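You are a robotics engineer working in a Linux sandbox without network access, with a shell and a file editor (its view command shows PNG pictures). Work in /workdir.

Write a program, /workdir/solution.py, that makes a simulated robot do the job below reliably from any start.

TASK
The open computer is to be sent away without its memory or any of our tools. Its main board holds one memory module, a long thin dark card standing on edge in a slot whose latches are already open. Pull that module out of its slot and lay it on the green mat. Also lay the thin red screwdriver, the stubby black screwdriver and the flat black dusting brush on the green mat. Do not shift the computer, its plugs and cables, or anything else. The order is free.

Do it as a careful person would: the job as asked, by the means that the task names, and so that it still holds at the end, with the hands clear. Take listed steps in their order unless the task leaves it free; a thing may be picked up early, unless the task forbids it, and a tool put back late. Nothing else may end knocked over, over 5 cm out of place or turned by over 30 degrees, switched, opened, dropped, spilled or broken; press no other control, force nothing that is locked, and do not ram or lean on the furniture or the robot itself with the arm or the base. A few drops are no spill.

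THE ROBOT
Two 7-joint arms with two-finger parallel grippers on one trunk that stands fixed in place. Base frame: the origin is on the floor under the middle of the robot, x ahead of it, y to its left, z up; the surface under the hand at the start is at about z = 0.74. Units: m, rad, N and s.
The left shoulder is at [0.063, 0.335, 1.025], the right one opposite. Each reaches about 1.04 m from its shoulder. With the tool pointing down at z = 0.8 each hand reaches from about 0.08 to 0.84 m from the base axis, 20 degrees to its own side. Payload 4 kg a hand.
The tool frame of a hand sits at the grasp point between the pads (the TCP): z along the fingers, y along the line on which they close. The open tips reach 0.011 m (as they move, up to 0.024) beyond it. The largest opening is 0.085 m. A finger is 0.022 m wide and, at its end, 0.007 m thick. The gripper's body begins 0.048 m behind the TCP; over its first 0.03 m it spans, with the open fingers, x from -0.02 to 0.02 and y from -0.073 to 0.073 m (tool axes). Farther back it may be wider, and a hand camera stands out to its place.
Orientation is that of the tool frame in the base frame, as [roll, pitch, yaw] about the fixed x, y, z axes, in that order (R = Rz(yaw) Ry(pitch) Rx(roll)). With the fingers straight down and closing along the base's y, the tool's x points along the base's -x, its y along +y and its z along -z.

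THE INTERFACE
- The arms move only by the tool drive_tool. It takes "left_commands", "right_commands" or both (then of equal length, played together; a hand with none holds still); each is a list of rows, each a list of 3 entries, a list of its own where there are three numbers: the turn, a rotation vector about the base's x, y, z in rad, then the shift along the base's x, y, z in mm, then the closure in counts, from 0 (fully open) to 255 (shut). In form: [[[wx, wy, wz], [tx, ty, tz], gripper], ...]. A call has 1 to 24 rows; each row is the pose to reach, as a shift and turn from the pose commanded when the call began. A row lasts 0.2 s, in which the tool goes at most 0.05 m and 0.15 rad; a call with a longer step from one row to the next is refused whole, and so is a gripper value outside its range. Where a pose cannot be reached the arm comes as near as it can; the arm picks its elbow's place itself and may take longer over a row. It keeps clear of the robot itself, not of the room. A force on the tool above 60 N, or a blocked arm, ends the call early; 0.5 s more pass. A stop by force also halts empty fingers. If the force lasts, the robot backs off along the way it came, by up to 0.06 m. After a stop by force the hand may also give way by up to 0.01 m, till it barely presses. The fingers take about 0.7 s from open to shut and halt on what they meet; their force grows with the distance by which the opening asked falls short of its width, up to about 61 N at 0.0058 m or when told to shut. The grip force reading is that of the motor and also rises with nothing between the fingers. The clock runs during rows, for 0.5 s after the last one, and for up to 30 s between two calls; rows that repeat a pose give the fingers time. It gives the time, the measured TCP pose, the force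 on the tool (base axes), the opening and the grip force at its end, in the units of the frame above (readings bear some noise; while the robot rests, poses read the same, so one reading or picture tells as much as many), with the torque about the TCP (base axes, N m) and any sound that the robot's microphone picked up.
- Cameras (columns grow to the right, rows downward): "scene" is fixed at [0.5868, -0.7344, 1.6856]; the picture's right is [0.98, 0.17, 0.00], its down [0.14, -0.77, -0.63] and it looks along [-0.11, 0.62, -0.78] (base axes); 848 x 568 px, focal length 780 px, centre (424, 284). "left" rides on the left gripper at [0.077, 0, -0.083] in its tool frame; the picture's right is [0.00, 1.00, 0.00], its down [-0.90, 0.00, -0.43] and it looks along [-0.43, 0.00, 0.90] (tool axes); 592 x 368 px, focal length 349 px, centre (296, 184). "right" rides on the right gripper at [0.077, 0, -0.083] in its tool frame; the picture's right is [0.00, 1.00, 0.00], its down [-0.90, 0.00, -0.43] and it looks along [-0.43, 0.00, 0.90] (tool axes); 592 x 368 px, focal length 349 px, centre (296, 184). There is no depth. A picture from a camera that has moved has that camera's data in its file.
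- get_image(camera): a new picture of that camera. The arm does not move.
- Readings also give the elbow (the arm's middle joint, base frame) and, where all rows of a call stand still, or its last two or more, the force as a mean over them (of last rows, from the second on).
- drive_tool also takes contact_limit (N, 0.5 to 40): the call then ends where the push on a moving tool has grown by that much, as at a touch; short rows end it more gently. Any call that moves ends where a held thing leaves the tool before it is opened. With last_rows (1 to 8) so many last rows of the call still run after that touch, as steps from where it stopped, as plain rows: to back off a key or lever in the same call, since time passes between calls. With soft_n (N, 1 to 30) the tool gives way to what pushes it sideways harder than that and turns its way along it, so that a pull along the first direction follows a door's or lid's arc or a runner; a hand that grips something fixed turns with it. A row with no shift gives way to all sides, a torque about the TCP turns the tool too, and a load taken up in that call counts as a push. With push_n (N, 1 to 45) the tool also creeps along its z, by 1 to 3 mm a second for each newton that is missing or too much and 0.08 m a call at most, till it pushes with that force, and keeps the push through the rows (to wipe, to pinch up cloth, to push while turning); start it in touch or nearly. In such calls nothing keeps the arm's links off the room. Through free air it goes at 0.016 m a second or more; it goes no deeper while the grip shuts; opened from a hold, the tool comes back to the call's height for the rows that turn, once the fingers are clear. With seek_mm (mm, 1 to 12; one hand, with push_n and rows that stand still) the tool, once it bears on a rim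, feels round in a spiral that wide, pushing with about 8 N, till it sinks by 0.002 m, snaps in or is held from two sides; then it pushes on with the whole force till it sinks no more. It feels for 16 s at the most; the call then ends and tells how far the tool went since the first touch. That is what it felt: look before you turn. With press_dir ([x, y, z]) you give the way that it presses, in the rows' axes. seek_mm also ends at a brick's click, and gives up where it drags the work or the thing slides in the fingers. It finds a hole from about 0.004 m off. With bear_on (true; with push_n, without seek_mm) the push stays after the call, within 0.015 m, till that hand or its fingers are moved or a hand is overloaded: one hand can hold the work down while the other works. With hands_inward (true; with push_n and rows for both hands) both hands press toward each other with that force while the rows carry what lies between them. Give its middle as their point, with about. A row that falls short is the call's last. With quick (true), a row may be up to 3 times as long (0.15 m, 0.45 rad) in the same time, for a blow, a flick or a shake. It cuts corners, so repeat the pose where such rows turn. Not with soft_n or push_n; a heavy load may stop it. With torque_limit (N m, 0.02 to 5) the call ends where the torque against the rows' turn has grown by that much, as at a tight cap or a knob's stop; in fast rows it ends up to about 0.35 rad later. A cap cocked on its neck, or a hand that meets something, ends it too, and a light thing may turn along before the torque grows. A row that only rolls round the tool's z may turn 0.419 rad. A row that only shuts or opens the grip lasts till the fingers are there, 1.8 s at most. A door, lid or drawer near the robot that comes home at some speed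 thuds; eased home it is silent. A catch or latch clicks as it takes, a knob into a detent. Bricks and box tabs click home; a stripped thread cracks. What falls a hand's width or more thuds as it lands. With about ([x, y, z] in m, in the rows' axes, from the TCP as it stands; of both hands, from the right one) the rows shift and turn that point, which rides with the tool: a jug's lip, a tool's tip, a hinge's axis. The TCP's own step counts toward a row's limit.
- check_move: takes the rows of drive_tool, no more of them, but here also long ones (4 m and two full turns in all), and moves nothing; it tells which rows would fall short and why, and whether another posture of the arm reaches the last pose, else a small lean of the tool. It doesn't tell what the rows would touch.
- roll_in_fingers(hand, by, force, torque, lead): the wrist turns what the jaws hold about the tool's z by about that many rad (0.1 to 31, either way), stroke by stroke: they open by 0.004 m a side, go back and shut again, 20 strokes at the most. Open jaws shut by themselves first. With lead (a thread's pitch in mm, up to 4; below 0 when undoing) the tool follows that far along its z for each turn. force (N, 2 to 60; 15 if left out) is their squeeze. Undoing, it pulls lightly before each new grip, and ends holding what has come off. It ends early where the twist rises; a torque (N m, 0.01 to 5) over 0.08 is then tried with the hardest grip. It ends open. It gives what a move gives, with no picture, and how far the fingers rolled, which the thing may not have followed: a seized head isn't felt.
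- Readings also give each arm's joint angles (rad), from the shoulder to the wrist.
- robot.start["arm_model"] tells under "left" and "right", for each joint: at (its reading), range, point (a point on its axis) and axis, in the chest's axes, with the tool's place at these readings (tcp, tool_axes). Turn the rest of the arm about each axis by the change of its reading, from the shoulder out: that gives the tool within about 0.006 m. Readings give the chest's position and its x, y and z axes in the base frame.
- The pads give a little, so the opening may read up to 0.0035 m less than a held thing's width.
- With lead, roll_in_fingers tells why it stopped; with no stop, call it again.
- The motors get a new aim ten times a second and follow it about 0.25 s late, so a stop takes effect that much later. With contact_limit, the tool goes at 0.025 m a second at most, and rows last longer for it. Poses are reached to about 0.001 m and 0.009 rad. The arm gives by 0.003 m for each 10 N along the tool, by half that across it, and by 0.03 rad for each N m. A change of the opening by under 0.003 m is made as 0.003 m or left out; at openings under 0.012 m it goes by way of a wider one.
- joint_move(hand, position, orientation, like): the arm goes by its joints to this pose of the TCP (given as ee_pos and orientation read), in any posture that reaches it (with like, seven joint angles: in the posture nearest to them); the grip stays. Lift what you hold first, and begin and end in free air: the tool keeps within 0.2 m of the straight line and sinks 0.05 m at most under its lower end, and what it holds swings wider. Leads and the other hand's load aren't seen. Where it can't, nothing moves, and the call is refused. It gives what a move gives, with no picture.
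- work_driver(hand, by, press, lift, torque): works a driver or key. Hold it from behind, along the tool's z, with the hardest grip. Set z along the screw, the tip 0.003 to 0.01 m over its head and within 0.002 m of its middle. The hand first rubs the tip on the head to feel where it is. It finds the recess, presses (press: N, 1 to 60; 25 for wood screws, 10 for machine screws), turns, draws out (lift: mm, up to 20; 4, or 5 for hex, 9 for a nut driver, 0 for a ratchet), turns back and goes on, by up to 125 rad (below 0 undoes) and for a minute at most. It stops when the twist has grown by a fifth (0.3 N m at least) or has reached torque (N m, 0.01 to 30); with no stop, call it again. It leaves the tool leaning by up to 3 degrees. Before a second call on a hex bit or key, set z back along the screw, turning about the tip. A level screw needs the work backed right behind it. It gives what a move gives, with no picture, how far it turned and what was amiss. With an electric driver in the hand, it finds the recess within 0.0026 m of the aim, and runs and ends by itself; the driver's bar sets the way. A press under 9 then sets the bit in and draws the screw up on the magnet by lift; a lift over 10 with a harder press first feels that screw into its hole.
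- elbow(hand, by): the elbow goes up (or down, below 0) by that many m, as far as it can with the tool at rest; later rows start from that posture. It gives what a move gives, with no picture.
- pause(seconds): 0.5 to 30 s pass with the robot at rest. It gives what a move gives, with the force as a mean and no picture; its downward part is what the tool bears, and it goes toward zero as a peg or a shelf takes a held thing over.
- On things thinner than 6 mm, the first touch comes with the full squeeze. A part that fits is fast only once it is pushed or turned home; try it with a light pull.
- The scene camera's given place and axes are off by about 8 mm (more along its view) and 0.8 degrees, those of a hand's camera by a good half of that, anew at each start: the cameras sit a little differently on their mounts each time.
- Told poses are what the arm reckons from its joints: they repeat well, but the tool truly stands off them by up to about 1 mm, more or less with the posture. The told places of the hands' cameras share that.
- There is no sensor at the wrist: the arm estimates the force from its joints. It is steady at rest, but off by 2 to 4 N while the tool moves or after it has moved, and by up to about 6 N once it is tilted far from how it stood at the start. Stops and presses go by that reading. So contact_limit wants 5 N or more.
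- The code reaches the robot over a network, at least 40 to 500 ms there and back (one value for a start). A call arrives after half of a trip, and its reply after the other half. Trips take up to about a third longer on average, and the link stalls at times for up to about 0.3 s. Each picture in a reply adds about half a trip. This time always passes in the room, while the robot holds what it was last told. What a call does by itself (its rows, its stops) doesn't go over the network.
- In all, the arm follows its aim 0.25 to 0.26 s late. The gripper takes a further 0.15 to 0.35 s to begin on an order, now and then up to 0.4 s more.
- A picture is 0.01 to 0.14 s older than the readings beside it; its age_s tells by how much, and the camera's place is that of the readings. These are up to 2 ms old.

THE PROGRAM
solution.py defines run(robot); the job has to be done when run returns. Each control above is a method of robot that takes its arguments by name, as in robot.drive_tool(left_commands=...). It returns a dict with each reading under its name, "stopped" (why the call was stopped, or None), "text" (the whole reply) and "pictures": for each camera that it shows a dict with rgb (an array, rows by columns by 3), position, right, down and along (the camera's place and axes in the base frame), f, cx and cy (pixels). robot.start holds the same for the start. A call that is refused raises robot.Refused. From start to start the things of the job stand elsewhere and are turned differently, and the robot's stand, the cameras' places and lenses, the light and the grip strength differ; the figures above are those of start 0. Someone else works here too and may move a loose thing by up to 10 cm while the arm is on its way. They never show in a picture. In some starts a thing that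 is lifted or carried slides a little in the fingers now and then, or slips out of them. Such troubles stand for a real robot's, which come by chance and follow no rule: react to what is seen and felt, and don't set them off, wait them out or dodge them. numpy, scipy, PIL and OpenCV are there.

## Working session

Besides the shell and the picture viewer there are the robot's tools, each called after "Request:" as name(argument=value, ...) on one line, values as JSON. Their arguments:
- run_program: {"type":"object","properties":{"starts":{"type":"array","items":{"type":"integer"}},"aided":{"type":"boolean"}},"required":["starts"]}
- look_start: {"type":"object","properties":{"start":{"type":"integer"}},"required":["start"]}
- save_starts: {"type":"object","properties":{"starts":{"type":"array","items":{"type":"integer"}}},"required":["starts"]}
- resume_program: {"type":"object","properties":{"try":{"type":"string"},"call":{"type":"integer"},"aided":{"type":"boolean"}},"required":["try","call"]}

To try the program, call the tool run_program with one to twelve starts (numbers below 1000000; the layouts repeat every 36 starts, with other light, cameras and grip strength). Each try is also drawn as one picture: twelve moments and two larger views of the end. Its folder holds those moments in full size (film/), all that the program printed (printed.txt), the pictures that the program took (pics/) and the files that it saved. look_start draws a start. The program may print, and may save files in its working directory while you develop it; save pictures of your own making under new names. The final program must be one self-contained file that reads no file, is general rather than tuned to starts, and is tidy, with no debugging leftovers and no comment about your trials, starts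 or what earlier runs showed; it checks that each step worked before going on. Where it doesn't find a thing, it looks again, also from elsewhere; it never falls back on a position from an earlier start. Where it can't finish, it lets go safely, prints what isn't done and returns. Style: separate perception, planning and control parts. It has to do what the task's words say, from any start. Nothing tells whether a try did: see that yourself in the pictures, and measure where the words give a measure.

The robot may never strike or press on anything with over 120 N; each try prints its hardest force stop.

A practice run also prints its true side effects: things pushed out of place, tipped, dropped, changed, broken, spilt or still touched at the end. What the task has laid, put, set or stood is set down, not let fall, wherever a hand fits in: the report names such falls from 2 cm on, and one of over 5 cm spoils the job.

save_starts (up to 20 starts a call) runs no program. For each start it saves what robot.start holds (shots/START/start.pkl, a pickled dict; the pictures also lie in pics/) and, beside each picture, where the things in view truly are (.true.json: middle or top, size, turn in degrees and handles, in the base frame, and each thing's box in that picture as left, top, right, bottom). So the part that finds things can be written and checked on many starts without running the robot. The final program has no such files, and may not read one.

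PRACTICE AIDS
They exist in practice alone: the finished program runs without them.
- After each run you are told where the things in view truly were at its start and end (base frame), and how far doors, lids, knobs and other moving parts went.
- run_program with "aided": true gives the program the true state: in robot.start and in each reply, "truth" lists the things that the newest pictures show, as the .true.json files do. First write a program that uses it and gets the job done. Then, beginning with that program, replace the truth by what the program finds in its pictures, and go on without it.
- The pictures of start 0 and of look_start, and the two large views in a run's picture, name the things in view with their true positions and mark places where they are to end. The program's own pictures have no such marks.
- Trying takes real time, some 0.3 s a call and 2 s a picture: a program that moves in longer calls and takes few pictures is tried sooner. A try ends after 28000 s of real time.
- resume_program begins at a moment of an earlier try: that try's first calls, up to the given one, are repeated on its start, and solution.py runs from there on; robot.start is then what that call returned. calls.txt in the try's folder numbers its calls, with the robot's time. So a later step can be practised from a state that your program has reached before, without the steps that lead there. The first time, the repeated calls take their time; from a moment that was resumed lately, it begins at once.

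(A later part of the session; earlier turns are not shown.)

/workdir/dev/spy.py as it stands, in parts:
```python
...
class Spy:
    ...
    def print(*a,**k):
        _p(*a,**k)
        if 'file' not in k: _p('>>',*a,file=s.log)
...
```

Request:
run_program(starts=[20,21,22,23,24,25,26,27,28,29], aided=false)

```text
start 20: the program ran to its end; ended at 459 s after 193 calls; force stops 0; side effects: none; picture: runs/026_start20/film.png
truly, at the start (base frame, m): four gigabyte memory module middle [0.461, -0.264, 0.773], turned 0.0 degrees; green antistatic mat top [0.66, 0.17, 0.742], turned 0.0 degrees; small red screwdriver middle [0.395, -0.258, 0.807], turned 0.0 degrees; dusting brush middle [0.64, -0.281, 0.909], turned -69.0 degrees; stubby screwdriver middle [0.346, -0.129, 0.911], turned 88.0 degrees; wrist strap clip middle [0.282, -0.385, 0.86], turned -180.0 degrees; yellow disk power wires middle [0.507, -0.358, 0.821]; data plug at the disk middle [0.521, -0.409, 0.826], turned -176.0 degrees; wrapped sata cable middle [0.504, -0.374, 0.816]; red disk power wires middle [0.51, -0.358, 0.816]; red and black power wires middle [0.495, -0.276, 0.803]; red and black power wires middle [0.495, -0.27, 0.804]; red power wires middle [0.494, -0.263, 0.806]; grey and black power wires middle [0.494, -0.256, 0.807]; yellow and red power wires middle [0.494, -0.249, 0.808]; orange power wires middle [0.495, -0.279, 0.801]
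truly, at the end (base frame, m): four gigabyte memory module middle [0.703, 0.094, 0.744], turned 100.0 degrees; green antistatic mat top [0.66, 0.17, 0.742], turned 0.0 degrees; small red screwdriver middle [0.676, 0.225, 0.747], turned 76.0 degrees; dusting brush middle [0.593, 0.204, 0.746], turned -90.0 degrees; stubby screwdriver middle [0.726, 0.261, 0.758], turned 165.0 degrees; wrist strap clip middle [0.282, -0.385, 0.86], turned -179.0 degrees; coiled wrist strap cord middle [0.334, -0.481, 0.756]; data plug at the disk middle [0.521, -0.409, 0.826], turned -176.0 degrees; buckle and stud of the wrist strap middle [0.428, -0.496, 0.751], turned 0.0 degrees; wrapped sata cable middle [0.504, -0.374, 0.816]; yellow disk power wires middle [0.507, -0.358, 0.821]; antistatic wrist band middle [0.465, -0.496, 0.751], its own corners [[0.435, -0.499, 0.741], [0.435, -0.493, 0.741], [0.435, -0.493, 0.761], [0.435, -0.499, 0.761]], 20% lying open; red disk power wires middle [0.51, -0.358, 0.816]; old coin cell middle [0.4, -0.386, 0.759], turned 0.0 degrees; lower rear twist pin of the cooler middle [0.358, -0.312, 0.785], turned to 0.0 degrees (shut 0.0, open 90.0); lower front twist pin of the cooler middle [0.432, -0.312, 0.785], turned to 0.0 degrees (shut 0.0, open 90.0)
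truly, parts that move: lower rear twist pin of the cooler turns from 0 (shut) to 90 (open) degrees: 0 at the start, 0 to 0 on the way, 0 at the end; monitor power button slides from 0 (shut) to 2 (open) mm: -0 at the start, -0 to -0 on the way, -0 at the end; power supply fan turns from 0 (shut) to 360 (open) degrees: -0 at the start, -0 to -0 on the way, -0 at the end; cooler fan turns from 0 (shut) to 360 (open) degrees: -0 at the start, -0 to 0.9 on the way, 0.9 at the end; lower front twist pin of the cooler turns from 0 (shut) to 90 (open) degrees: 0 at the start, 0 to 0 on the way, 0 at the end; computer power button slides from 0 (shut) to 2 (open) mm: -0 at the start, -0 to -0 on the way, -0 at the end; catch of the main power plug turns from 0 (shut) to 16 (open) degrees: -0 at the start, -0 to -0 on the way, -0 at the end; upper latch of the outer memory slot turns from 0 (shut) to 28 (open) degrees: 28 at the start, 28 to 28 on the way, 28 at the end
The dusting brush lies on the mat.
The stubby black screwdriver lies on the mat.
The thin red screwdriver lies on the mat.
The memory module lies on the mat.

start 21: the program ran to its end; ended at 455 s after 193 calls; force stops 0; side effects: none; picture: runs/026_start21/film.png
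truly, at the start (base frame, m): four gigabyte memory module middle [0.411, -0.263, 0.773], turned 0.0 degrees; green antistatic mat top [0.61, 0.17, 0.742], turned 0.0 degrees; small red screwdriver middle [0.345, -0.258, 0.807], turned 0.0 degrees; dusting brush middle [0.602, -0.364, 0.907], turned 93.0 degrees; stubby screwdriver middle [0.33, -0.12, 0.911], turned 0.0 degrees; yellow disk power wires middle [0.457, -0.358, 0.821]; data plug at the disk middle [0.471, -0.409, 0.826], turned -176.0 degrees; wrapped sata cable middle [0.454, -0.374, 0.816]; red disk power wires middle [0.46, -0.358, 0.816]; disk power plug middle [0.47, -0.408, 0.803], turned 179.0 degrees; red and black power wires middle [0.445, -0.276, 0.803]; red and black power wires middle [0.445, -0.27, 0.804]; red power wires middle [0.444, -0.263, 0.806]; orange power wires middle [0.445, -0.279, 0.801]; grey and black power wires middle [0.444, -0.256, 0.807]; orange and blue power wires middle [0.445, -0.272, 0.802]
truly, at the end (base frame, m): four gigabyte memory module middle [0.646, 0.164, 0.744], turned -171.0 degrees; green antistatic mat top [0.61, 0.17, 0.742], turned 0.0 degrees; small red screwdriver middle [0.634, 0.237, 0.747], turned 105.0 degrees; dusting brush middle [0.625, 0.1, 0.746], turned -180.0 degrees; stubby screwdriver middle [0.576, 0.261, 0.758], turned 16.0 degrees; wrist strap clip middle [0.232, -0.385, 0.86], turned -179.0 degrees; wrapped sata cable middle [0.454, -0.374, 0.816]; coiled wrist strap cord middle [0.284, -0.481, 0.756]; disk power plug middle [0.47, -0.408, 0.803], turned 179.0 degrees; yellow disk power wires middle [0.457, -0.358, 0.821]; buckle and stud of the wrist strap middle [0.378, -0.496, 0.751], turned 0.0 degrees; red disk power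 wires middle [0.46, -0.358, 0.816]; antistatic wrist band middle [0.415, -0.496, 0.751], its own corners [[0.385, -0.499, 0.741], [0.385, -0.493, 0.741], [0.385, -0.493, 0.761], [0.385, -0.499, 0.761]], 20% lying open; old coin cell middle [0.35, -0.386, 0.759], turned 0.0 degrees; fitted hard disk middle [0.55, -0.399, 0.818], turned 179.0 degrees; lower rear twist pin of the cooler middle [0.308, -0.312, 0.785], turned to 0.0 degrees (shut 0.0, open 90.0)
truly, parts that move: lower front twist pin of the cooler turns from 0 (shut) to 90 (open) degrees: 0 at the start, 0 to 0 on the way, 0 at the end; monitor power button slides from 0 (shut) to 2 (open) mm: -0 at the start, -0 to -0 on the way, -0 at the end; lower rear twist pin of the cooler turns from 0 (shut) to 90 (open) degrees: 0 at the start, 0 to 0 on the way, 0 at the end; power supply fan turns from 0 (shut) to 360 (open) degrees: -0 at the start, -0 to -0 on the way, 0 at the end; cooler fan turns from 0 (shut) to 360 (open) degrees: -0 at the start, -0 to -0 on the way, 0 at the end; upper latch of the outer memory slot turns from 0 (shut) to 28 (open) degrees: 28 at the start, 28 to 28 on the way, 28 at the end; upper latch of the inner memory slot turns from 0 (shut) to 28 (open) degrees: 28 at the start, 28 to 28 on the way, 28 at the end; upper front twist pin of the cooler turns from 0 (shut) to 90 (open) degrees: -0 at the start, -0 to -0 on the way, -0 at the end
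The dusting brush lies on the mat.
The stubby black screwdriver lies on the mat.
The thin red screwdriver lies on the mat.
The memory module lies on the mat.

start 22: the program ran to its end; ended at 1396 s after 580 calls; force stops 0; side effects: none; picture: runs/026_start22/film.png
truly, at the start (base frame, m): four gigabyte memory module middle [0.461, -0.264, 0.773], turned 0.0 degrees; green antistatic mat top [0.66, 0.17, 0.742], turned 0.0 degrees; small red screwdriver middle [0.395, -0.258, 0.807], turned 0.0 degrees; dusting brush middle [0.604, -0.341, 0.907], turned -91.0 degrees; stubby screwdriver middle [0.38, -0.12, 0.911], turned 0.0 degrees; wrist strap clip middle [0.282, -0.385, 0.86], turned -180.0 degrees; eight gigabyte memory module middle [0.55, 0.05, 0.744], turned 2.0 degrees; new coin cell middle [0.6, -0.015, 0.744], turned 0.0 degrees; power supply fan middle [0.375, -0.152, 0.822], turned to -0.0 degrees (shut 0.0, open 360.0); thumbscrew middle [0.645, -0.015, 0.751], turned 0.0 degrees; thumbscrew middle [0.675, -0.015, 0.751], turned 0.0 degrees; paste spreader middle [0.681, 0.045, 0.744], turned 10.0 degrees; yellow disk power wires middle [0.507, -0.358, 0.821]; data plug at the disk middle [0.521, -0.409, 0.826], turned -176.0 degrees; yellow and orange power wires middle [0.495, -0.242, 0.81]; wrapped sata cable middle [0.504, -0.374, 0.816]
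truly, at the end (base frame, m): four gigabyte memory module middle [0.766, 0.196, 0.744], turned 29.0 degrees; green antistatic mat top [0.66, 0.17, 0.742], turned 0.0 degrees; small red screwdriver middle [0.676, 0.235, 0.747], turned 119.0 degrees; dusting brush middle [0.672, 0.1, 0.746], turned -180.0 degrees; stubby screwdriver middle [0.624, 0.253, 0.758], turned 31.0 degrees; wrist strap clip middle [0.284, -0.386, 0.86], turned -179.0 degrees; coiled wrist strap cord middle [0.334, -0.481, 0.756]; buckle and stud of the wrist strap middle [0.428, -0.496, 0.751], turned 0.0 degrees; wrapped sata cable middle [0.508, -0.377, 0.811]; antistatic wrist band middle [0.465, -0.496, 0.751], its own corners [[0.435, -0.499, 0.741], [0.435, -0.493, 0.741], [0.435, -0.493, 0.761], [0.435, -0.499, 0.761]], 20% lying open; yellow disk power wires middle [0.509, -0.358, 0.821]; red disk power wires middle [0.512, -0.358, 0.816]; lower rear twist pin of the cooler middle [0.359, -0.313, 0.785], turned to 0.0 degrees (shut 0.0, open 90.0); lower front twist pin of the cooler middle [0.434, -0.313, 0.785], turned to 0.0 degrees (shut 0.0, open 90.0); lower latch of the inner memory slot middle [0.453, -0.341, 0.768], turned to 28.0 degrees (shut 0.0, open 28.0); sata plug for the board middle [0.47, -0.356, 0.763], turned -145.0 degrees
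truly, parts that move: power supply fan turns from 0 (shut) to 360 (open) degrees: -0 at the start, -0 to -0 on the way, -0 at the end; cooler fan turns from 0 (shut) to 360 (open) degrees: -0 at the start, -0.1 to 0.2 on the way, -0 at the end; lower rear twist pin of the cooler turns from 0 (shut) to 90 (open) degrees: 0 at the start, 0 to 0 on the way, 0 at the end; lower front twist pin of the cooler turns from 0 (shut) to 90 (open) degrees: 0 at the start, 0 to 0 on the way, 0 at the end; monitor power button slides from 0 (shut) to 2 (open) mm: -0 at the start, -0 to -0 on the way, -0 at the end; power supply rocker switch turns from -11 (shut) to 11 (open) degrees: -11 at the start, -11 to -11 on the way, -11 at the end; upper rear twist pin of the cooler turns from 0 (shut) to 90 (open) degrees: 0 at the start, 0 to 0 on the way, 0 at the end; upper front twist pin of the cooler turns from 0 (shut) to 90 (open) degrees: -0 at the start, -0 to -0 on the way, 0 at the end
memory module: stopped in row 4 (right hand): the held thing left the tool; the commanded pose is now the measured one
memory module: the fingers shut to 21 mm
memory module: the hand met something on its way down
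memory module: the hand met something on its way down
memory module: the hand met something on its way down
memory module: no safe way to bring it to the mat has been found
memory module: the fingers shut to 20 mm
memory module: the hand met something on its way down
memory module: the hand met something on its way down
memory module: it is nowhere to be seen
memory module: the hand met something on its way down
memory module: the hand met something on its way down
memory module: the hand met something on its way down
memory module: the hand met something on its way down
The dusting brush lies on the mat.
The stubby black screwdriver lies on the mat.
The thin red screwdriver lies on the mat.
The memory module lies on the mat.

start 23: the program ran to its end; ended at 676 s after 285 calls; force stops 0; side effects: stubby screwdriver doesn't lie flat; picture: runs/026_start23/film.png
truly, at the start (base frame, m): four gigabyte memory module middle [0.411, -0.264, 0.773], turned 0.0 degrees; green antistatic mat top [0.61, 0.17, 0.742], turned 0.0 degrees; small red screwdriver middle [0.345, -0.258, 0.807], turned 0.0 degrees; dusting brush middle [0.571, -0.271, 0.907], turned 83.0 degrees; stubby screwdriver middle [0.326, -0.106, 0.911], turned -176.0 degrees; wrist strap clip middle [0.232, -0.385, 0.86], turned -180.0 degrees; power supply fan middle [0.325, -0.152, 0.822], turned to -0.0 degrees (shut 0.0, open 360.0); yellow disk power wires middle [0.457, -0.358, 0.821]; yellow and orange power wires middle [0.445, -0.242, 0.81]; yellow and red power wires middle [0.444, -0.249, 0.808]; grey and black power wires middle [0.444, -0.256, 0.807]; yellow and black power wires middle [0.445, -0.245, 0.808]; red power wires middle [0.444, -0.263, 0.806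]; black and brown power wires middle [0.444, -0.252, 0.806]; purple and black power wires middle [0.444, -0.259, 0.805]; red and black power wires middle [0.445, -0.27, 0.804]
truly, at the end (base frame, m): four gigabyte memory module middle [0.633, 0.093, 0.744], turned 97.0 degrees; green antistatic mat top [0.61, 0.17, 0.742], turned 0.0 degrees; small red screwdriver middle [0.544, 0.247, 0.747], turned 2.0 degrees; dusting brush middle [0.636, 0.26, 0.746], turned -180.0 degrees; stubby screwdriver middle [0.641, 0.196, 0.751], turned 48.0 degrees; wrist strap clip middle [0.232, -0.385, 0.86], turned -179.0 degrees; wrapped sata cable middle [0.454, -0.374, 0.816]; coiled wrist strap cord middle [0.284, -0.481, 0.756]; yellow disk power wires middle [0.457, -0.358, 0.821]; buckle and stud of the wrist strap middle [0.378, -0.496, 0.751], turned 0.0 degrees; red disk power wires middle [0.46, -0.358, 0.816]; antistatic wrist band middle [0.415, -0.496, 0.751], its own corners [[0.385, -0.499, 0.741], [0.385, -0.493, 0.741], [0.385, -0.493, 0.761], [0.385, -0.499, 0.761]], 20% lying open; fitted hard disk middle [0.55, -0.399, 0.818], turned 179.0 degrees; lower rear twist pin of the cooler middle [0.308, -0.312, 0.785], turned to 0.0 degrees (shut 0.0, open 90.0); lower front twist pin of the cooler middle [0.382, -0.312, 0.785], turned to 0.0 degrees (shut 0.0, open 90.0); lower latch of the inner memory slot middle [0.401, -0.341, 0.768], turned to 28.0 degrees (shut 0.0, open 28.0)
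truly, parts that move: power supply fan turns from 0 (shut) to 360 (open) degrees: -0 at the start, -0 to -0 on the way, 0 at the end; lower rear twist pin of the cooler turns from 0 (shut) to 90 (open) degrees: 0 at the start, 0 to 0 on the way, 0 at the end; monitor power button slides from 0 (shut) to 2 (open) mm: -0 at the start, -0 to -0 on the way, -0 at the end; cooler fan turns from 0 (shut) to 360 (open) degrees: -0 at the start, -0.3 to -0 on the way, -0.3 at the end; upper latch of the outer memory slot turns from 0 (shut) to 28 (open) degrees: 28 at the start, 28 to 28 on the way, 28 at the end; upper latch of the inner memory slot turns from 0 (shut) to 28 (open) degrees: 28 at the start, 28 to 28 on the way, 28 at the end; upper front twist pin of the cooler turns from 0 (shut) to 90 (open) degrees: -0 at the start, -0 to -0 on the way, -0 at the end; upper rear twist pin of the cooler turns from 0 (shut) to 90 (open) degrees: 0 at the start, 0 to 0 on the way, 0 at the end
dusting brush: it has slipped out of the fingers
dusting brush: the fingers shut to 0 mm
dusting brush: the fingers shut to 19 mm
stubby black screwdriver: stopped in row 9 (left hand): the held thing left the tool; the commanded pose is now the measured one
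The dusting brush lies on the mat.
The stubby black screwdriver lies on the mat.
The thin red screwdriver lies on the mat.
The memory module lies on the mat.

start 24: the program ran to its end; ended at 521 s after 212 calls; force stops 0; side effects: none; picture: runs/026_start24/film.png
truly, at the start (base frame, m): four gigabyte memory module middle [0.461, -0.264, 0.773], turned 0.0 degrees; green antistatic mat top [0.66, 0.17, 0.742], turned 0.0 degrees; small red screwdriver middle [0.395, -0.258, 0.807], turned 0.0 degrees; dusting brush middle [0.618, -0.139, 0.907], turned 111.0 degrees; stubby screwdriver middle [0.402, -0.134, 0.911], turned -179.0 degrees; wrist strap clip middle [0.282, -0.385, 0.86], turned -180.0 degrees; power supply fan middle [0.375, -0.152, 0.822], turned to -0.0 degrees (shut 0.0, open 360.0); cooler fan middle [0.395, -0.275, 0.794], turned to -0.0 degrees (shut 0.0, open 360.0); yellow and orange power wires middle [0.495, -0.242, 0.81]; yellow and red power wires middle [0.494, -0.249, 0.808]; fan lead middle [0.436, -0.258, 0.793]; grey and black power wires middle [0.494, -0.256, 0.807]; yellow and black power wires middle [0.495, -0.245, 0.808]; black and brown power wires middle [0.494, -0.252, 0.806]; red power wires middle [0.494, -0.263, 0.806]; purple and black power wires middle [0.494, -0.259, 0.805]
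truly, at the end (base frame, m): four gigabyte memory module middle [0.681, 0.161, 0.744], turned 118.0 degrees; green antistatic mat top [0.66, 0.17, 0.742], turned 0.0 degrees; small red screwdriver middle [0.684, 0.269, 0.747], turned 74.0 degrees; dusting brush middle [0.665, 0.107, 0.746], turned 165.0 degrees; stubby screwdriver middle [0.592, 0.225, 0.758], turned -104.0 degrees; wrist strap clip middle [0.282, -0.385, 0.86], turned -179.0 degrees; coiled wrist strap cord middle [0.334, -0.481, 0.756]; buckle and stud of the wrist strap middle [0.428, -0.496, 0.751], turned 0.0 degrees; wrapped sata cable middle [0.504, -0.374, 0.816]; yellow disk power wires middle [0.507, -0.358, 0.821]; antistatic wrist band middle [0.465, -0.496, 0.751], its own corners [[0.435, -0.499, 0.741], [0.435, -0.493, 0.741], [0.435, -0.493, 0.761], [0.435, -0.499, 0.761]], 20% lying open; red disk power wires middle [0.51, -0.358, 0.816]; old coin cell middle [0.4, -0.386, 0.759], turned 0.0 degrees; lower rear twist pin of the cooler middle [0.358, -0.312, 0.785], turned to 0.0 degrees (shut 0.0, open 90.0); lower front twist pin of the cooler middle [0.432, -0.312, 0.785], turned to 0.0 degrees (shut 0.0, open 90.0); lower latch of the inner memory slot middle [0.451, -0.341, 0.768], turned to 28.0 degrees (shut 0.0, open 28.0)
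truly, parts that move: power supply fan turns from 0 (shut) to 360 (open) degrees: -0 at the start, -0 to -0 on the way, -0 at the end; cooler fan turns from 0 (shut) to 360 (open) degrees: -0 at the start, -0 to 4.4 on the way, 4.4 at the end; lower rear twist pin of the cooler turns from 0 (shut) to 90 (open) degrees: 0 at the start, 0 to 0 on the way, 0 at the end; lower front twist pin of the cooler turns from 0 (shut) to 90 (open) degrees: 0 at the start, 0 to 0 on the way, 0 at the end; lower latch of the inner memory slot turns from 0 (shut) to 28 (open) degrees: 28 at the start, 28 to 28 on the way, 28 at the end; monitor power button slides from 0 (shut) to 2 (open) mm: -0 at the start, -0 to -0 on the way, -0 at the end; power supply rocker switch turns from -11 (shut) to 11 (open) degrees: -11 at the start, -11 to -11 on the way, -11 at the end; computer power button slides from 0 (shut) to 2 (open) mm: -0 at the start, -0 to -0 on the way, -0 at the end
The dusting brush lies on the mat.
The stubby black screwdriver lies on the mat.
The thin red screwdriver lies on the mat.
The memory module lies on the mat.

start 25: the program ran to its end; ended at 480 s after 202 calls; force stops 0; side effects: none; picture: runs/026_start25/film.png
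truly, at the start (base frame, m): four gigabyte memory module middle [0.511, -0.214, 0.773], turned 0.0 degrees; green antistatic mat top [0.71, 0.22, 0.742], turned 0.0 degrees; small red screwdriver middle [0.445, -0.208, 0.807], turned 0.0 degrees; dusting brush middle [0.678, -0.307, 0.907], turned 123.0 degrees; stubby screwdriver middle [0.385, -0.082, 0.911], turned -77.0 degrees; wrist strap clip middle [0.332, -0.335, 0.86], turned -180.0 degrees; lower rear twist pin of the cooler middle [0.408, -0.262, 0.785], turned to 0.0 degrees (shut 0.0, open 90.0); cooler fan middle [0.445, -0.225, 0.794], turned to -0.0 degrees (shut 0.0, open 360.0); power supply fan middle [0.425, -0.102, 0.822], turned to -0.0 degrees (shut 0.0, open 360.0); yellow disk power wires middle [0.557, -0.308, 0.821]; upper rear twist pin of the cooler middle [0.408, -0.188, 0.785], turned to 0.0 degrees (shut 0.0, open 90.0); power supply rocker switch middle [0.347, -0.074, 0.806], turned to -11.0 degrees (shut -11.0, open 11.0); wrapped sata cable middle [0.554, -0.324, 0.816]; lower front twist pin of the cooler middle [0.482, -0.262, 0.785], turned to 0.0 degrees (shut 0.0, open 90.0); fan lead middle [0.486, -0.208, 0.793]; red disk power wires middle [0.56, -0.308, 0.816]
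truly, at the end (base frame, m): four gigabyte memory module middle [0.753, 0.252, 0.744], turned -126.0 degrees; green antistatic mat top [0.71, 0.22, 0.742], turned 0.0 degrees; small red screwdriver middle [0.732, 0.314, 0.747], turned 75.0 degrees; dusting brush middle [0.715, 0.164, 0.746], turned -167.0 degrees; stubby screwdriver middle [0.638, 0.274, 0.758], turned -105.0 degrees; wrist strap clip middle [0.332, -0.335, 0.86], turned -179.0 degrees; coiled wrist strap cord middle [0.384, -0.431, 0.756]; buckle and stud of the wrist strap middle [0.478, -0.446, 0.751], turned 0.0 degrees; antistatic wrist band middle [0.515, -0.446, 0.751], its own corners [[0.485, -0.449, 0.741], [0.485, -0.443, 0.741], [0.485, -0.443, 0.761], [0.485, -0.449, 0.761]], 20% lying open; old coin cell middle [0.45, -0.336, 0.759], turned 0.0 degrees; wrapped sata cable middle [0.554, -0.324, 0.816]; yellow disk power wires middle [0.557, -0.308, 0.821]; lower rear twist pin of the cooler middle [0.408, -0.262, 0.785], turned to 0.0 degrees (shut 0.0, open 90.0)
truly, parts that move: lower rear twist pin of the cooler turns from 0 (shut) to 90 (open) degrees: 0 at the start, 0 to 0 on the way, 0 at the end; cooler fan turns from 0 (shut) to 360 (open) degrees: -0 at the start, -0 to 0.1 on the way, 0.1 at the end; power supply fan turns from 0 (shut) to 360 (open) degrees: -0 at the start, -0 to -0 on the way, -0 at the end; upper rear twist pin of the cooler turns from 0 (shut) to 90 (open) degrees: 0 at the start, 0 to 0 on the way, 0 at the end; power supply rocker switch turns from -11 (shut) to 11 (open) degrees: -11 at the start, -11 to -11 on the way, -11 at the end; lower front twist pin of the cooler turns from 0 (shut) to 90 (open) degrees: 0 at the start, 0 to 0 on the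 way, 0 at the end; monitor power button slides from 0 (shut) to 2 (open) mm: -0 at the start, -0 to -0 on the way, -0 at the end; upper latch of the inner memory slot turns from 0 (shut) to 28 (open) degrees: 28 at the start, 28 to 28 on the way, 28 at the end
The dusting brush lies on the mat.
The stubby black screwdriver lies on the mat.
The thin red screwdriver lies on the mat.
The memory module lies on the mat.

start 26: the program ran to its end; ended at 519 s after 199 calls; force stops 0; side effects: none; picture: runs/026_start26/film.png
truly, at the start (base frame, m): four gigabyte memory module middle [0.511, -0.264, 0.773], turned 0.0 degrees; green antistatic mat top [0.71, 0.17, 0.742], turned 0.0 degrees; small red screwdriver middle [0.445, -0.258, 0.807], turned 0.0 degrees; dusting brush middle [0.669, -0.243, 0.907], turned 80.0 degrees; stubby screwdriver middle [0.43, -0.12, 0.911], turned 0.0 degrees; wrist strap clip middle [0.332, -0.385, 0.86], turned -180.0 degrees; power supply fan middle [0.425, -0.152, 0.822], turned to -0.0 degrees (shut 0.0, open 360.0); power supply rocker switch middle [0.347, -0.124, 0.806], turned to -11.0 degrees (shut -11.0, open 11.0); yellow disk power wires middle [0.557, -0.358, 0.821]; wrapped sata cable middle [0.554, -0.374, 0.816]; data plug at the disk middle [0.571, -0.409, 0.826], turned -176.0 degrees; lower rear twist pin of the cooler middle [0.408, -0.312, 0.785], turned to 0.0 degrees (shut 0.0, open 90.0); cooler fan middle [0.445, -0.275, 0.794], turned to -0.0 degrees (shut 0.0, open 360.0); red disk power wires middle [0.56, -0.358, 0.816]; lower front twist pin of the cooler middle [0.482, -0.312, 0.785], turned to 0.0 degrees (shut 0.0, open 90.0); eight gigabyte memory module middle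 [0.6, 0.05, 0.744], turned 2.0 degrees
truly, at the end (base frame, m): four gigabyte memory module middle [0.796, 0.197, 0.744], turned 35.0 degrees; green antistatic mat top [0.71, 0.17, 0.742], turned 0.0 degrees; small red screwdriver middle [0.669, 0.175, 0.747], turned 60.0 degrees; dusting brush middle [0.713, 0.101, 0.746], turned -180.0 degrees; stubby screwdriver middle [0.681, 0.261, 0.758], turned 16.0 degrees; wrist strap clip middle [0.332, -0.385, 0.86], turned -179.0 degrees; coiled wrist strap cord middle [0.384, -0.481, 0.756]; buckle and stud of the wrist strap middle [0.478, -0.496, 0.751], turned 0.0 degrees; old coin cell middle [0.45, -0.386, 0.759], turned 0.0 degrees; wrapped sata cable middle [0.554, -0.374, 0.816]; antistatic wrist band middle [0.515, -0.496, 0.751], its own corners [[0.485, -0.499, 0.741], [0.485, -0.493, 0.741], [0.485, -0.493, 0.761], [0.485, -0.499, 0.761]], 20% lying open; lower rear twist pin of the cooler middle [0.408, -0.312, 0.785], turned to 0.0 degrees (shut 0.0, open 90.0); yellow disk power wires middle [0.557, -0.358, 0.821]; red disk power wires middle [0.56, -0.358, 0.816]; lower front twist pin of the cooler middle [0.482, -0.312, 0.785], turned to 0.0 degrees (shut 0.0, open 90.0); cooler fan middle [0.445, -0.275, 0.794], turned to -4.8 degrees (shut 0.0, open 360.0)
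truly, parts that move: power supply fan turns from 0 (shut) to 360 (open) degrees: -0 at the start, -0 to -0 on the way, -0 at the end; power supply rocker switch turns from -11 (shut) to 11 (open) degrees: -11 at the start, -11 to -11 on the way, -11 at the end; lower rear twist pin of the cooler turns from 0 (shut) to 90 (open) degrees: 0 at the start, 0 to 0 on the way, 0 at the end; cooler fan turns from 0 (shut) to 360 (open) degrees: -0 at the start, -4.8 to 0.2 on the way, -4.8 at the end; lower front twist pin of the cooler turns from 0 (shut) to 90 (open) degrees: 0 at the start, 0 to 0 on the way, 0 at the end; upper rear twist pin of the cooler turns from 0 (shut) to 90 (open) degrees: 0 at the start, 0 to 0 on the way, 0 at the end; computer power button slides from 0 (shut) to 2 (open) mm: -0 at the start, -0 to -0 on the way, -0 at the end; upper latch of the outer memory slot turns from 0 (shut) to 28 (open) degrees: 28 at the start, 28 to 28 on the way, 28 at the end
The dusting brush lies on the mat.
The stubby black screwdriver lies on the mat.
The thin red screwdriver lies on the mat.
The memory module lies on the mat.

start 27: the program ran to its end; ended at 482 s after 193 calls; force stops 0; side effects: none; picture: runs/026_start27/film.png
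truly, at the start (base frame, m): four gigabyte memory module middle [0.461, -0.164, 0.773], turned 0.0 degrees; green antistatic mat top [0.66, 0.27, 0.742], turned 0.0 degrees; small red screwdriver middle [0.395, -0.158, 0.807], turned 0.0 degrees; dusting brush middle [0.613, -0.071, 0.907], turned -99.0 degrees; stubby screwdriver middle [0.38, -0.03, 0.911], turned -9.0 degrees; wrist strap clip middle [0.282, -0.285, 0.86], turned -180.0 degrees; power supply fan middle [0.375, -0.052, 0.822], turned to 0.0 degrees (shut 0.0, open 360.0); cooler fan middle [0.395, -0.175, 0.794], turned to -0.0 degrees (shut 0.0, open 360.0); power supply rocker switch middle [0.297, -0.024, 0.806], turned to -11.0 degrees (shut -11.0, open 11.0); upper rear twist pin of the cooler middle [0.358, -0.138, 0.785], turned to 0.0 degrees (shut 0.0, open 90.0); yellow and orange power wires middle [0.495, -0.142, 0.81]; fan lead middle [0.436, -0.158, 0.793]; yellow and red power wires middle [0.494, -0.149, 0.808]; yellow and black power wires middle [0.495, -0.145, 0.808]; grey and black power wires middle [0.494, -0.156, 0.807]; black and brown power wires middle [0.494, -0.152, 0.806]
truly, at the end (base frame, m): four gigabyte memory module middle [0.643, 0.274, 0.744], turned -173.0 degrees; green antistatic mat top [0.66, 0.27, 0.742], turned 0.0 degrees; small red screwdriver middle [0.768, 0.328, 0.747], turned 0.0 degrees; dusting brush middle [0.657, 0.188, 0.746], turned 180.0 degrees; stubby screwdriver middle [0.627, 0.355, 0.758], turned 15.0 degrees; coiled wrist strap cord middle [0.334, -0.381, 0.756]; buckle and stud of the wrist strap middle [0.428, -0.396, 0.751], turned 0.0 degrees; antistatic wrist band middle [0.465, -0.396, 0.751], its own corners [[0.435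, -0.399, 0.741], [0.435, -0.393, 0.741], [0.435, -0.393, 0.761], [0.435, -0.399, 0.761]], 20% lying open; wrapped sata cable middle [0.504, -0.274, 0.816]
truly, parts that move: power supply fan turns from 0 (shut) to 360 (open) degrees: 0 at the start, 0 to 0 on the way, -0 at the end; cooler fan turns from 0 (shut) to 360 (open) degrees: -0 at the start, -0 to 0.2 on the way, 0.1 at the end; power supply rocker switch turns from -11 (shut) to 11 (open) degrees: -11 at the start, -11 to -11 on the way, -11 at the end; upper rear twist pin of the cooler turns from 0 (shut) to 90 (open) degrees: 0 at the start, 0 to 0 on the way, 0 at the end; monitor power button slides from 0 (shut) to 2 (open) mm: -0 at the start, -0 to -0 on the way, -0 at the end; upper latch of the inner memory slot turns from 0 (shut) to 28 (open) degrees: 28 at the start, 28 to 28 on the way, 28 at the end; upper latch of the outer memory slot turns from 0 (shut) to 28 (open) degrees: 28 at the start, 28 to 28 on the way, 28 at the end; lower rear twist pin of the cooler turns from 0 (shut) to 90 (open) degrees: 0 at the start, 0 to 0 on the way, 0 at the end
The dusting brush lies on the mat.
The stubby black screwdriver lies on the mat.
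The thin red screwdriver lies on the mat.
The memory module lies on the mat.

start 28: the program ran to its end; ended at 513 s after 193 calls; force stops 0; side effects: none; picture: runs/026_start28/film.png
truly, at the start (base frame, m): four gigabyte memory module middle [0.461, -0.164, 0.773], turned 0.0 degrees; green antistatic mat top [0.66, 0.27, 0.742], turned 0.0 degrees; small red screwdriver middle [0.395, -0.158, 0.807], turned 0.0 degrees; dusting brush middle [0.63, -0.071, 0.909], turned 129.0 degrees; stubby screwdriver middle [0.355, -0.023, 0.911], turned 158.0 degrees; wrist strap clip middle [0.282, -0.285, 0.86], turned -180.0 degrees; yellow disk power wires middle [0.507, -0.258, 0.821]; wrapped sata cable middle [0.504, -0.274, 0.816]; red disk power wires middle [0.51, -0.258, 0.816]; data plug at the disk middle [0.521, -0.309, 0.826], turned -176.0 degrees; cooler fan middle [0.395, -0.175, 0.794], turned to -0.0 degrees (shut 0.0, open 360.0); red power wires middle [0.494, -0.163, 0.806]; grey and black power wires middle [0.494, -0.156, 0.807]; red and black power wires middle [0.495, -0.17, 0.804]; red and black power wires middle [0.495, -0.176, 0.803]; yellow and red power wires middle [0.494, -0.149, 0.808]
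truly, at the end (base frame, m): four gigabyte memory module middle [0.757, 0.286, 0.744], turned -175.0 degrees; green antistatic mat top [0.66, 0.27, 0.742], turned 0.0 degrees; small red screwdriver middle [0.634, 0.188, 0.747], turned 90.0 degrees; dusting brush middle [0.656, 0.355, 0.746], turned -165.0 degrees; stubby screwdriver middle [0.646, 0.304, 0.758], turned -179.0 degrees; coiled wrist strap cord middle [0.334, -0.381, 0.756]; buckle and stud of the wrist strap middle [0.428, -0.396, 0.751], turned 0.0 degrees; antistatic wrist band middle [0.465, -0.396, 0.751], its own corners [[0.435, -0.399, 0.741], [0.435, -0.393, 0.741], [0.435, -0.393, 0.761], [0.435, -0.399, 0.761]], 20% lying open; wrapped sata cable middle [0.504, -0.274, 0.816]
truly, parts that move: cooler fan turns from 0 (shut) to 360 (open) degrees: -0 at the start, -0 to 1.8 on the way, 1.7 at the end; monitor power button slides from 0 (shut) to 2 (open) mm: -0 at the start, -0 to -0 on the way, -0 at the end; power supply fan turns from 0 (shut) to 360 (open) degrees: -0 at the start, -0 to -0 on the way, 0 at the end; upper rear twist pin of the cooler turns from 0 (shut) to 90 (open) degrees: 0 at the start, 0 to 0 on the way, 0 at the end; upper latch of the inner memory slot turns from 0 (shut) to 28 (open) degrees: 28 at the start, 28 to 28 on the way, 28 at the end; upper latch of the outer memory slot turns from 0 (shut) to 28 (open) degrees: 28 at the start, 28 to 28 on the way, 28 at the end; lower rear twist pin of the cooler turns from 0 (shut) to 90 (open) degrees: 0 at the start, 0 to 0 on the way, 0 at the end; lower front twist pin of the cooler turns from 0 (shut) to 90 (open) degrees: 0 at the start, 0 to 0 on the way, 0 at the end
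The dusting brush lies on the mat.
The stubby black screwdriver lies on the mat.
The thin red screwdriver lies on the mat.
The memory module lies on the mat.

start 29: the program ran to its end; ended at 542 s after 223 calls; force stops 0; side effects: none; picture: runs/026_start29/film.png
truly, at the start (base frame, m): four gigabyte memory module middle [0.511, -0.264, 0.773], turned 0.0 degrees; green antistatic mat top [0.71, 0.17, 0.742], turned 0.0 degrees; small red screwdriver middle [0.445, -0.258, 0.807], turned 0.0 degrees; dusting brush middle [0.684, -0.203, 0.907], turned -76.0 degrees; stubby screwdriver middle [0.439, -0.131, 0.911], turned -6.0 degrees; wrist strap clip middle [0.332, -0.385, 0.86], turned -180.0 degrees; power supply fan middle [0.425, -0.152, 0.822], turned to 0.0 degrees (shut 0.0, open 360.0); cooler fan middle [0.445, -0.275, 0.794], turned to -0.0 degrees (shut 0.0, open 360.0); lower rear twist pin of the cooler middle [0.408, -0.312, 0.785], turned to 0.0 degrees (shut 0.0, open 90.0); upper rear twist pin of the cooler middle [0.408, -0.238, 0.785], turned to 0.0 degrees (shut 0.0, open 90.0); fan lead middle [0.486, -0.258, 0.793]; power supply rocker switch middle [0.347, -0.124, 0.806], turned to -11.0 degrees (shut -11.0, open 11.0); processor cooler middle [0.445, -0.275, 0.78], turned 0.0 degrees; lower front twist pin of the cooler middle [0.482, -0.312, 0.785], turned to 0.0 degrees (shut 0.0, open 90.0); yellow disk power wires middle [0.557, -0.358, 0.821]; upper front twist pin of the cooler middle [0.482, -0.238, 0.785], turned to -0.0 degrees (shut 0.0, open 90.0)
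truly, at the end (base frame, m): four gigabyte memory module middle [0.696, 0.158, 0.744], turned 73.0 degrees; green antistatic mat top [0.71, 0.17, 0.742], turned 0.0 degrees; small red screwdriver middle [0.726, 0.23, 0.747], turned 121.0 degrees; dusting brush middle [0.714, 0.099, 0.746], turned -175.0 degrees; stubby screwdriver middle [0.673, 0.252, 0.758], turned 31.0 degrees; wrist strap clip middle [0.332, -0.385, 0.86], turned -179.0 degrees; coiled wrist strap cord middle [0.384, -0.481, 0.756]; buckle and stud of the wrist strap middle [0.478, -0.496, 0.751], turned 0.0 degrees; old coin cell middle [0.45, -0.386, 0.759], turned 0.0 degrees; wrapped sata cable middle [0.554, -0.374, 0.816]; antistatic wrist band middle [0.515, -0.496, 0.751], its own corners [[0.485, -0.499, 0.741], [0.485, -0.493, 0.741], [0.485, -0.493, 0.761], [0.485, -0.499, 0.761]], 20% lying open; lower rear twist pin of the cooler middle [0.408, -0.312, 0.785], turned to 0.0 degrees (shut 0.0, open 90.0); yellow disk power wires middle [0.557, -0.358, 0.821]; red disk power wires middle [0.56, -0.358, 0.816]; lower front twist pin of the cooler middle [0.482, -0.312, 0.785], turned to 0.0 degrees (shut 0.0, open 90.0); cooler fan middle [0.445, -0.275, 0.794], turned to 5.2 degrees (shut 0.0, open 360.0)
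truly, parts that move: power supply fan turns from 0 (shut) to 360 (open) degrees: 0 at the start, 0 to 0 on the way, 0 at the end; cooler fan turns from 0 (shut) to 360 (open) degrees: -0 at the start, -0 to 5.2 on the way, 5.2 at the end; lower rear twist pin of the cooler turns from 0 (shut) to 90 (open) degrees: 0 at the start, 0 to 0 on the way, 0 at the end; upper rear twist pin of the cooler turns from 0 (shut) to 90 (open) degrees: 0 at the start, 0 to 0 on the way, 0 at the end; power supply rocker switch turns from -11 (shut) to 11 (open) degrees: -11 at the start, -11 to -11 on the way, -11 at the end; lower front twist pin of the cooler turns from 0 (shut) to 90 (open) degrees: 0 at the start, 0 to 0 on the way, 0 at the end; upper front twist pin of the cooler turns from 0 (shut) to 90 (open) degrees: -0 at the start, -0 to -0 on the way, -0 at the end; computer power button slides from 0 (shut) to 2 (open) mm: -0 at the start, -0 to -0 on the way, -0 at the end
dusting brush: it is no longer seen where it was
The dusting brush lies on the mat.
The stubby black screwdriver lies on the mat.
The thin red screwdriver lies on the mat.
The memory module lies on the mat.
```

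View /workdir/runs/026_start23/film.png

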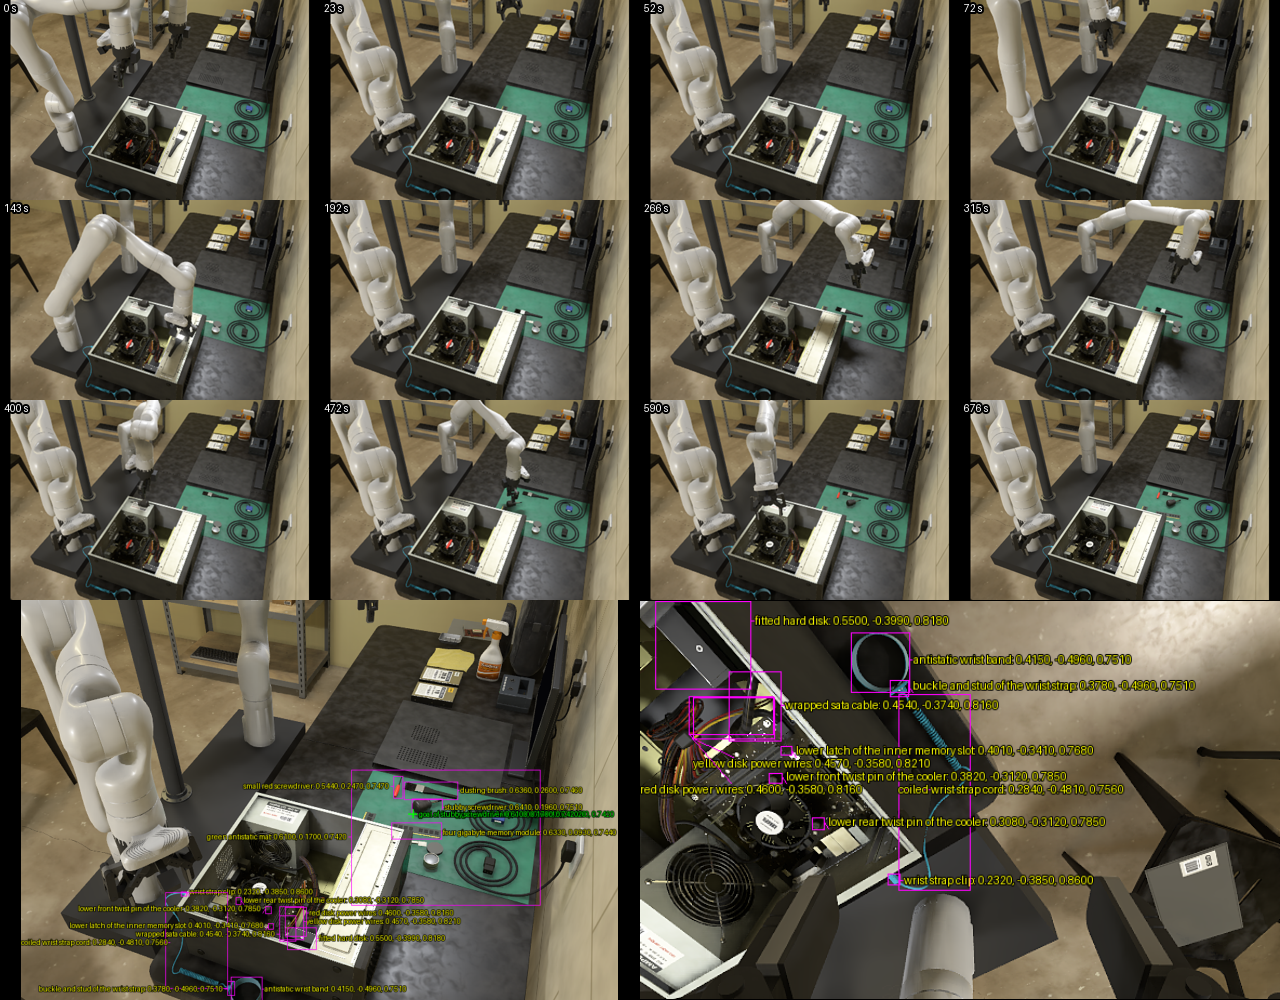

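View /workdir/runs/026_start22/film.png

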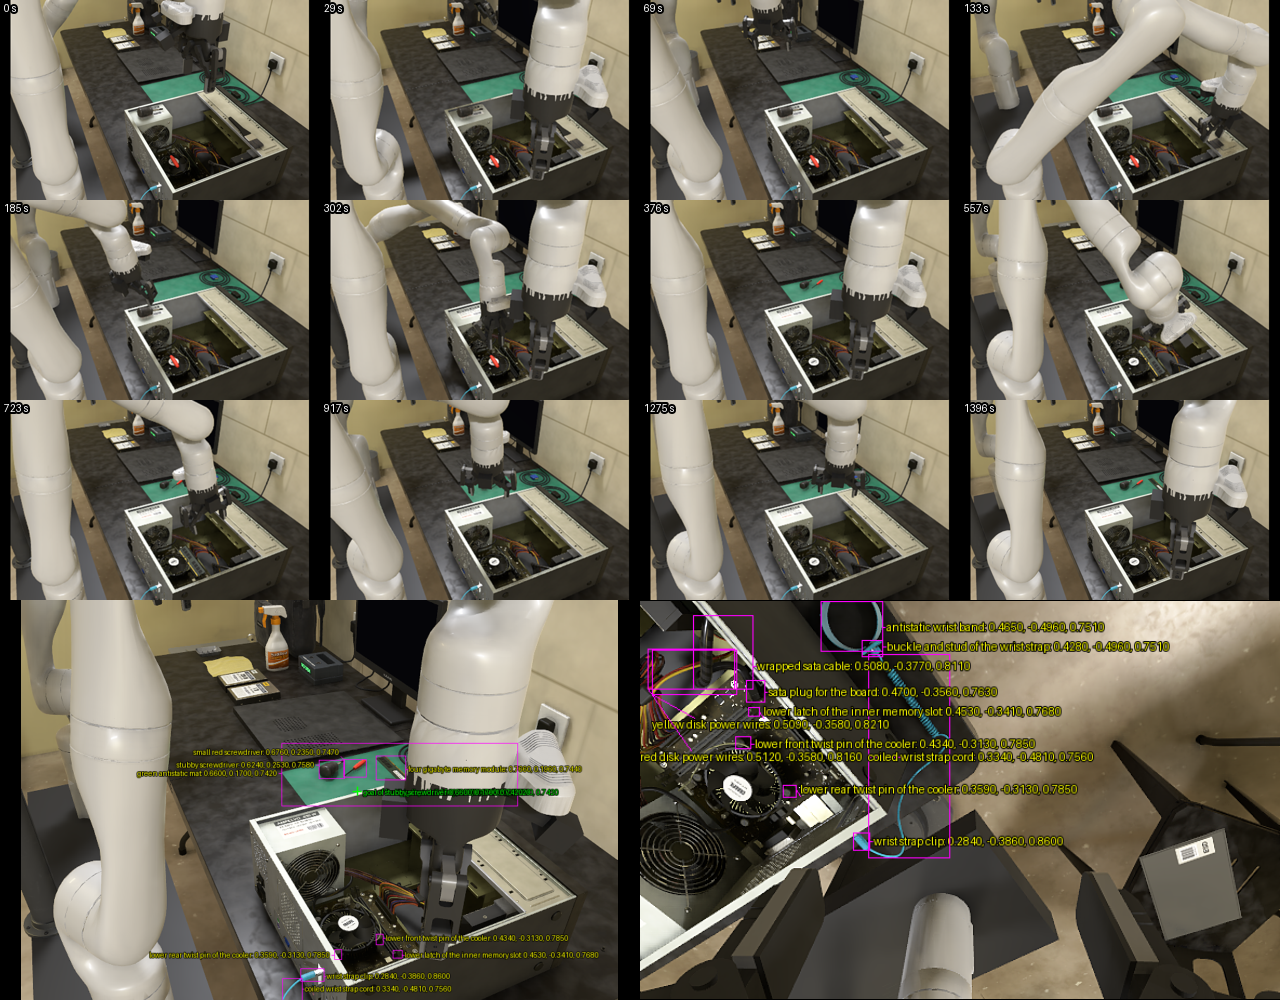

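```bash
cd /workdir; md5sum solution.py; ls runs/026_start22 runs/026_start23; ls runs/026_start23/pics | wc -l; ls runs/026_start23/film; sed -n '1,3p' runs/026_start23/calls.txt | cut -c1-300; grep -n -i "stop" runs/026_start23/calls.txt | cut -c1-260
```

```text
9f8de760ecbaeea2d8c54771e7e576fd  solution.py
runs/026_start22:
calls.txt
film
film.png
pics
printed.txt
solution.py

runs/026_start23:
calls.txt
film
film.png
pics
printed.txt
solution.py
198
00_0s.png
01_23s.png
02_52s.png
03_72s.png
04_143s.png
05_192s.png
06_266s.png
07_315s.png
08_400s.png
09_472s.png
10_590s.png
11_676s.png
1 7.7 s joint_move
2 16.1 s joint_move
3 20.4 s drive_tool
```

```bash
cd /workdir && ls runs/026_start23/pics | head -4; cat runs/026_start23/pics/$(ls runs/026_start23/pics | grep json | sed -n 30p) | head -c 600; cat > /tmp/crop.py <<'E'
import sys,glob,json,numpy as np,cv2
def crops(run,p,lo,hi,n=4):
    out=[]
    for j in sorted(glob.glob(f'/workdir/runs/{run}/pics/*.json')):
        if 'true' in j or 'scene' in j: continue
        k=int(j.split('/')[-1].split('_')[0])
        if not lo<=k<=hi: continue
        c=json.load(open(j)); 
        A=np.array([c['right'],c['down'],c['along']]); q=A@(np.array(p)-c['position'])
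        if q[2]<0.05: continue
        u,v=c['f']*q[0]/q[2]+c['cx'],c['f']*q[1]/q[2]+c['cy']
        if 80<u<510 and 60<v<300: out.append((np.linalg.norm(q),k,j,u,v,c['f']/q[2]))
    out.sort(); ims=[]
    print(run,[(o[1],round(o[0],2)) for o in out[:10]])
    for d,k,j,u,v,s in out[:n]:
        im=cv2.imread(j.replace('.json','.png')); h=int(0.06*s)
        c=cv2.getRectSubPix(im,(2*h,2*h),(u,v)); c=(255*(c/255.)**0.55).astype(np.uint8)
        c=cv2.resize(c,(320,320),interpolation=cv2.INTER_CUBIC); cv2.putText(c,str(k),(4,16),0,0.5,(0,255,255)); ims.append(c)
    while len(ims)<n: ims.append(np.zeros((320,320,3),np.uint8))
    return np.hstack(ims)
if __name__=='__main__':
    cv2.imwrite('/tmp/c.png',np.vstack([crops('026_start23',(0.326,-0.106,0.911),0,999),crops('026_start23',(0.641,0.196,0.751),int(sys.argv[1]),999),crops('026_start21',(0.576,0.261,0.758),0,999)]))
E
python /tmp/crop.py 0
```

```text
000_left.json
000_left.png
000_right.json
000_right.png
{"position": [0.5672, -0.3173, 1.0544], "right": [-0.9932, 0.1161, 0.002], "down": [0.1055, 0.8945, 0.4346], "along": [0.0487, 0.4318, -0.9007], "f": 349.3, "cx": 296.0, "cy": 184.0, "age_s": 0.043}026_start23 [(193, np.float64(0.11)), (191, np.float64(0.15)), (181, np.float64(0.21)), (179, np.float64(0.21)), (183, np.float64(0.21)), (185, np.float64(0.21)), (56, np.float64(0.31)), (53, np.float64(0.35)), (51, np.float64(0.39)), (23, np.float64(0.41))]
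026_start23 [(155, np.float64(0.18)), (111, np.float64(0.2)), (133, np.float64(0.21)), (169, np.float64(0.34)), (172, np.float64(0.34)), (146, np.float64(0.34)), (240, np.float64(0.34)), (207, np.float64(0.34)), (244, np.float64(0.34)), (238, np.float64(0.34))]
026_start21 [(178, np.float64(0.33)), (137, np.float64(0.33)), (141, np.float64(0.33)), (135, np.float64(0.33)), (139, np.float64(0.33)), (213, np.float64(0.33)), (172, np.float64(0.33)), (96, np.float64(0.35)), (176, np.float64(0.35)), (211, np.float64(0.35))]
```

```bash
cd /workdir && python /tmp/crop.py 232 >/dev/null
```

```text
(no output)
```

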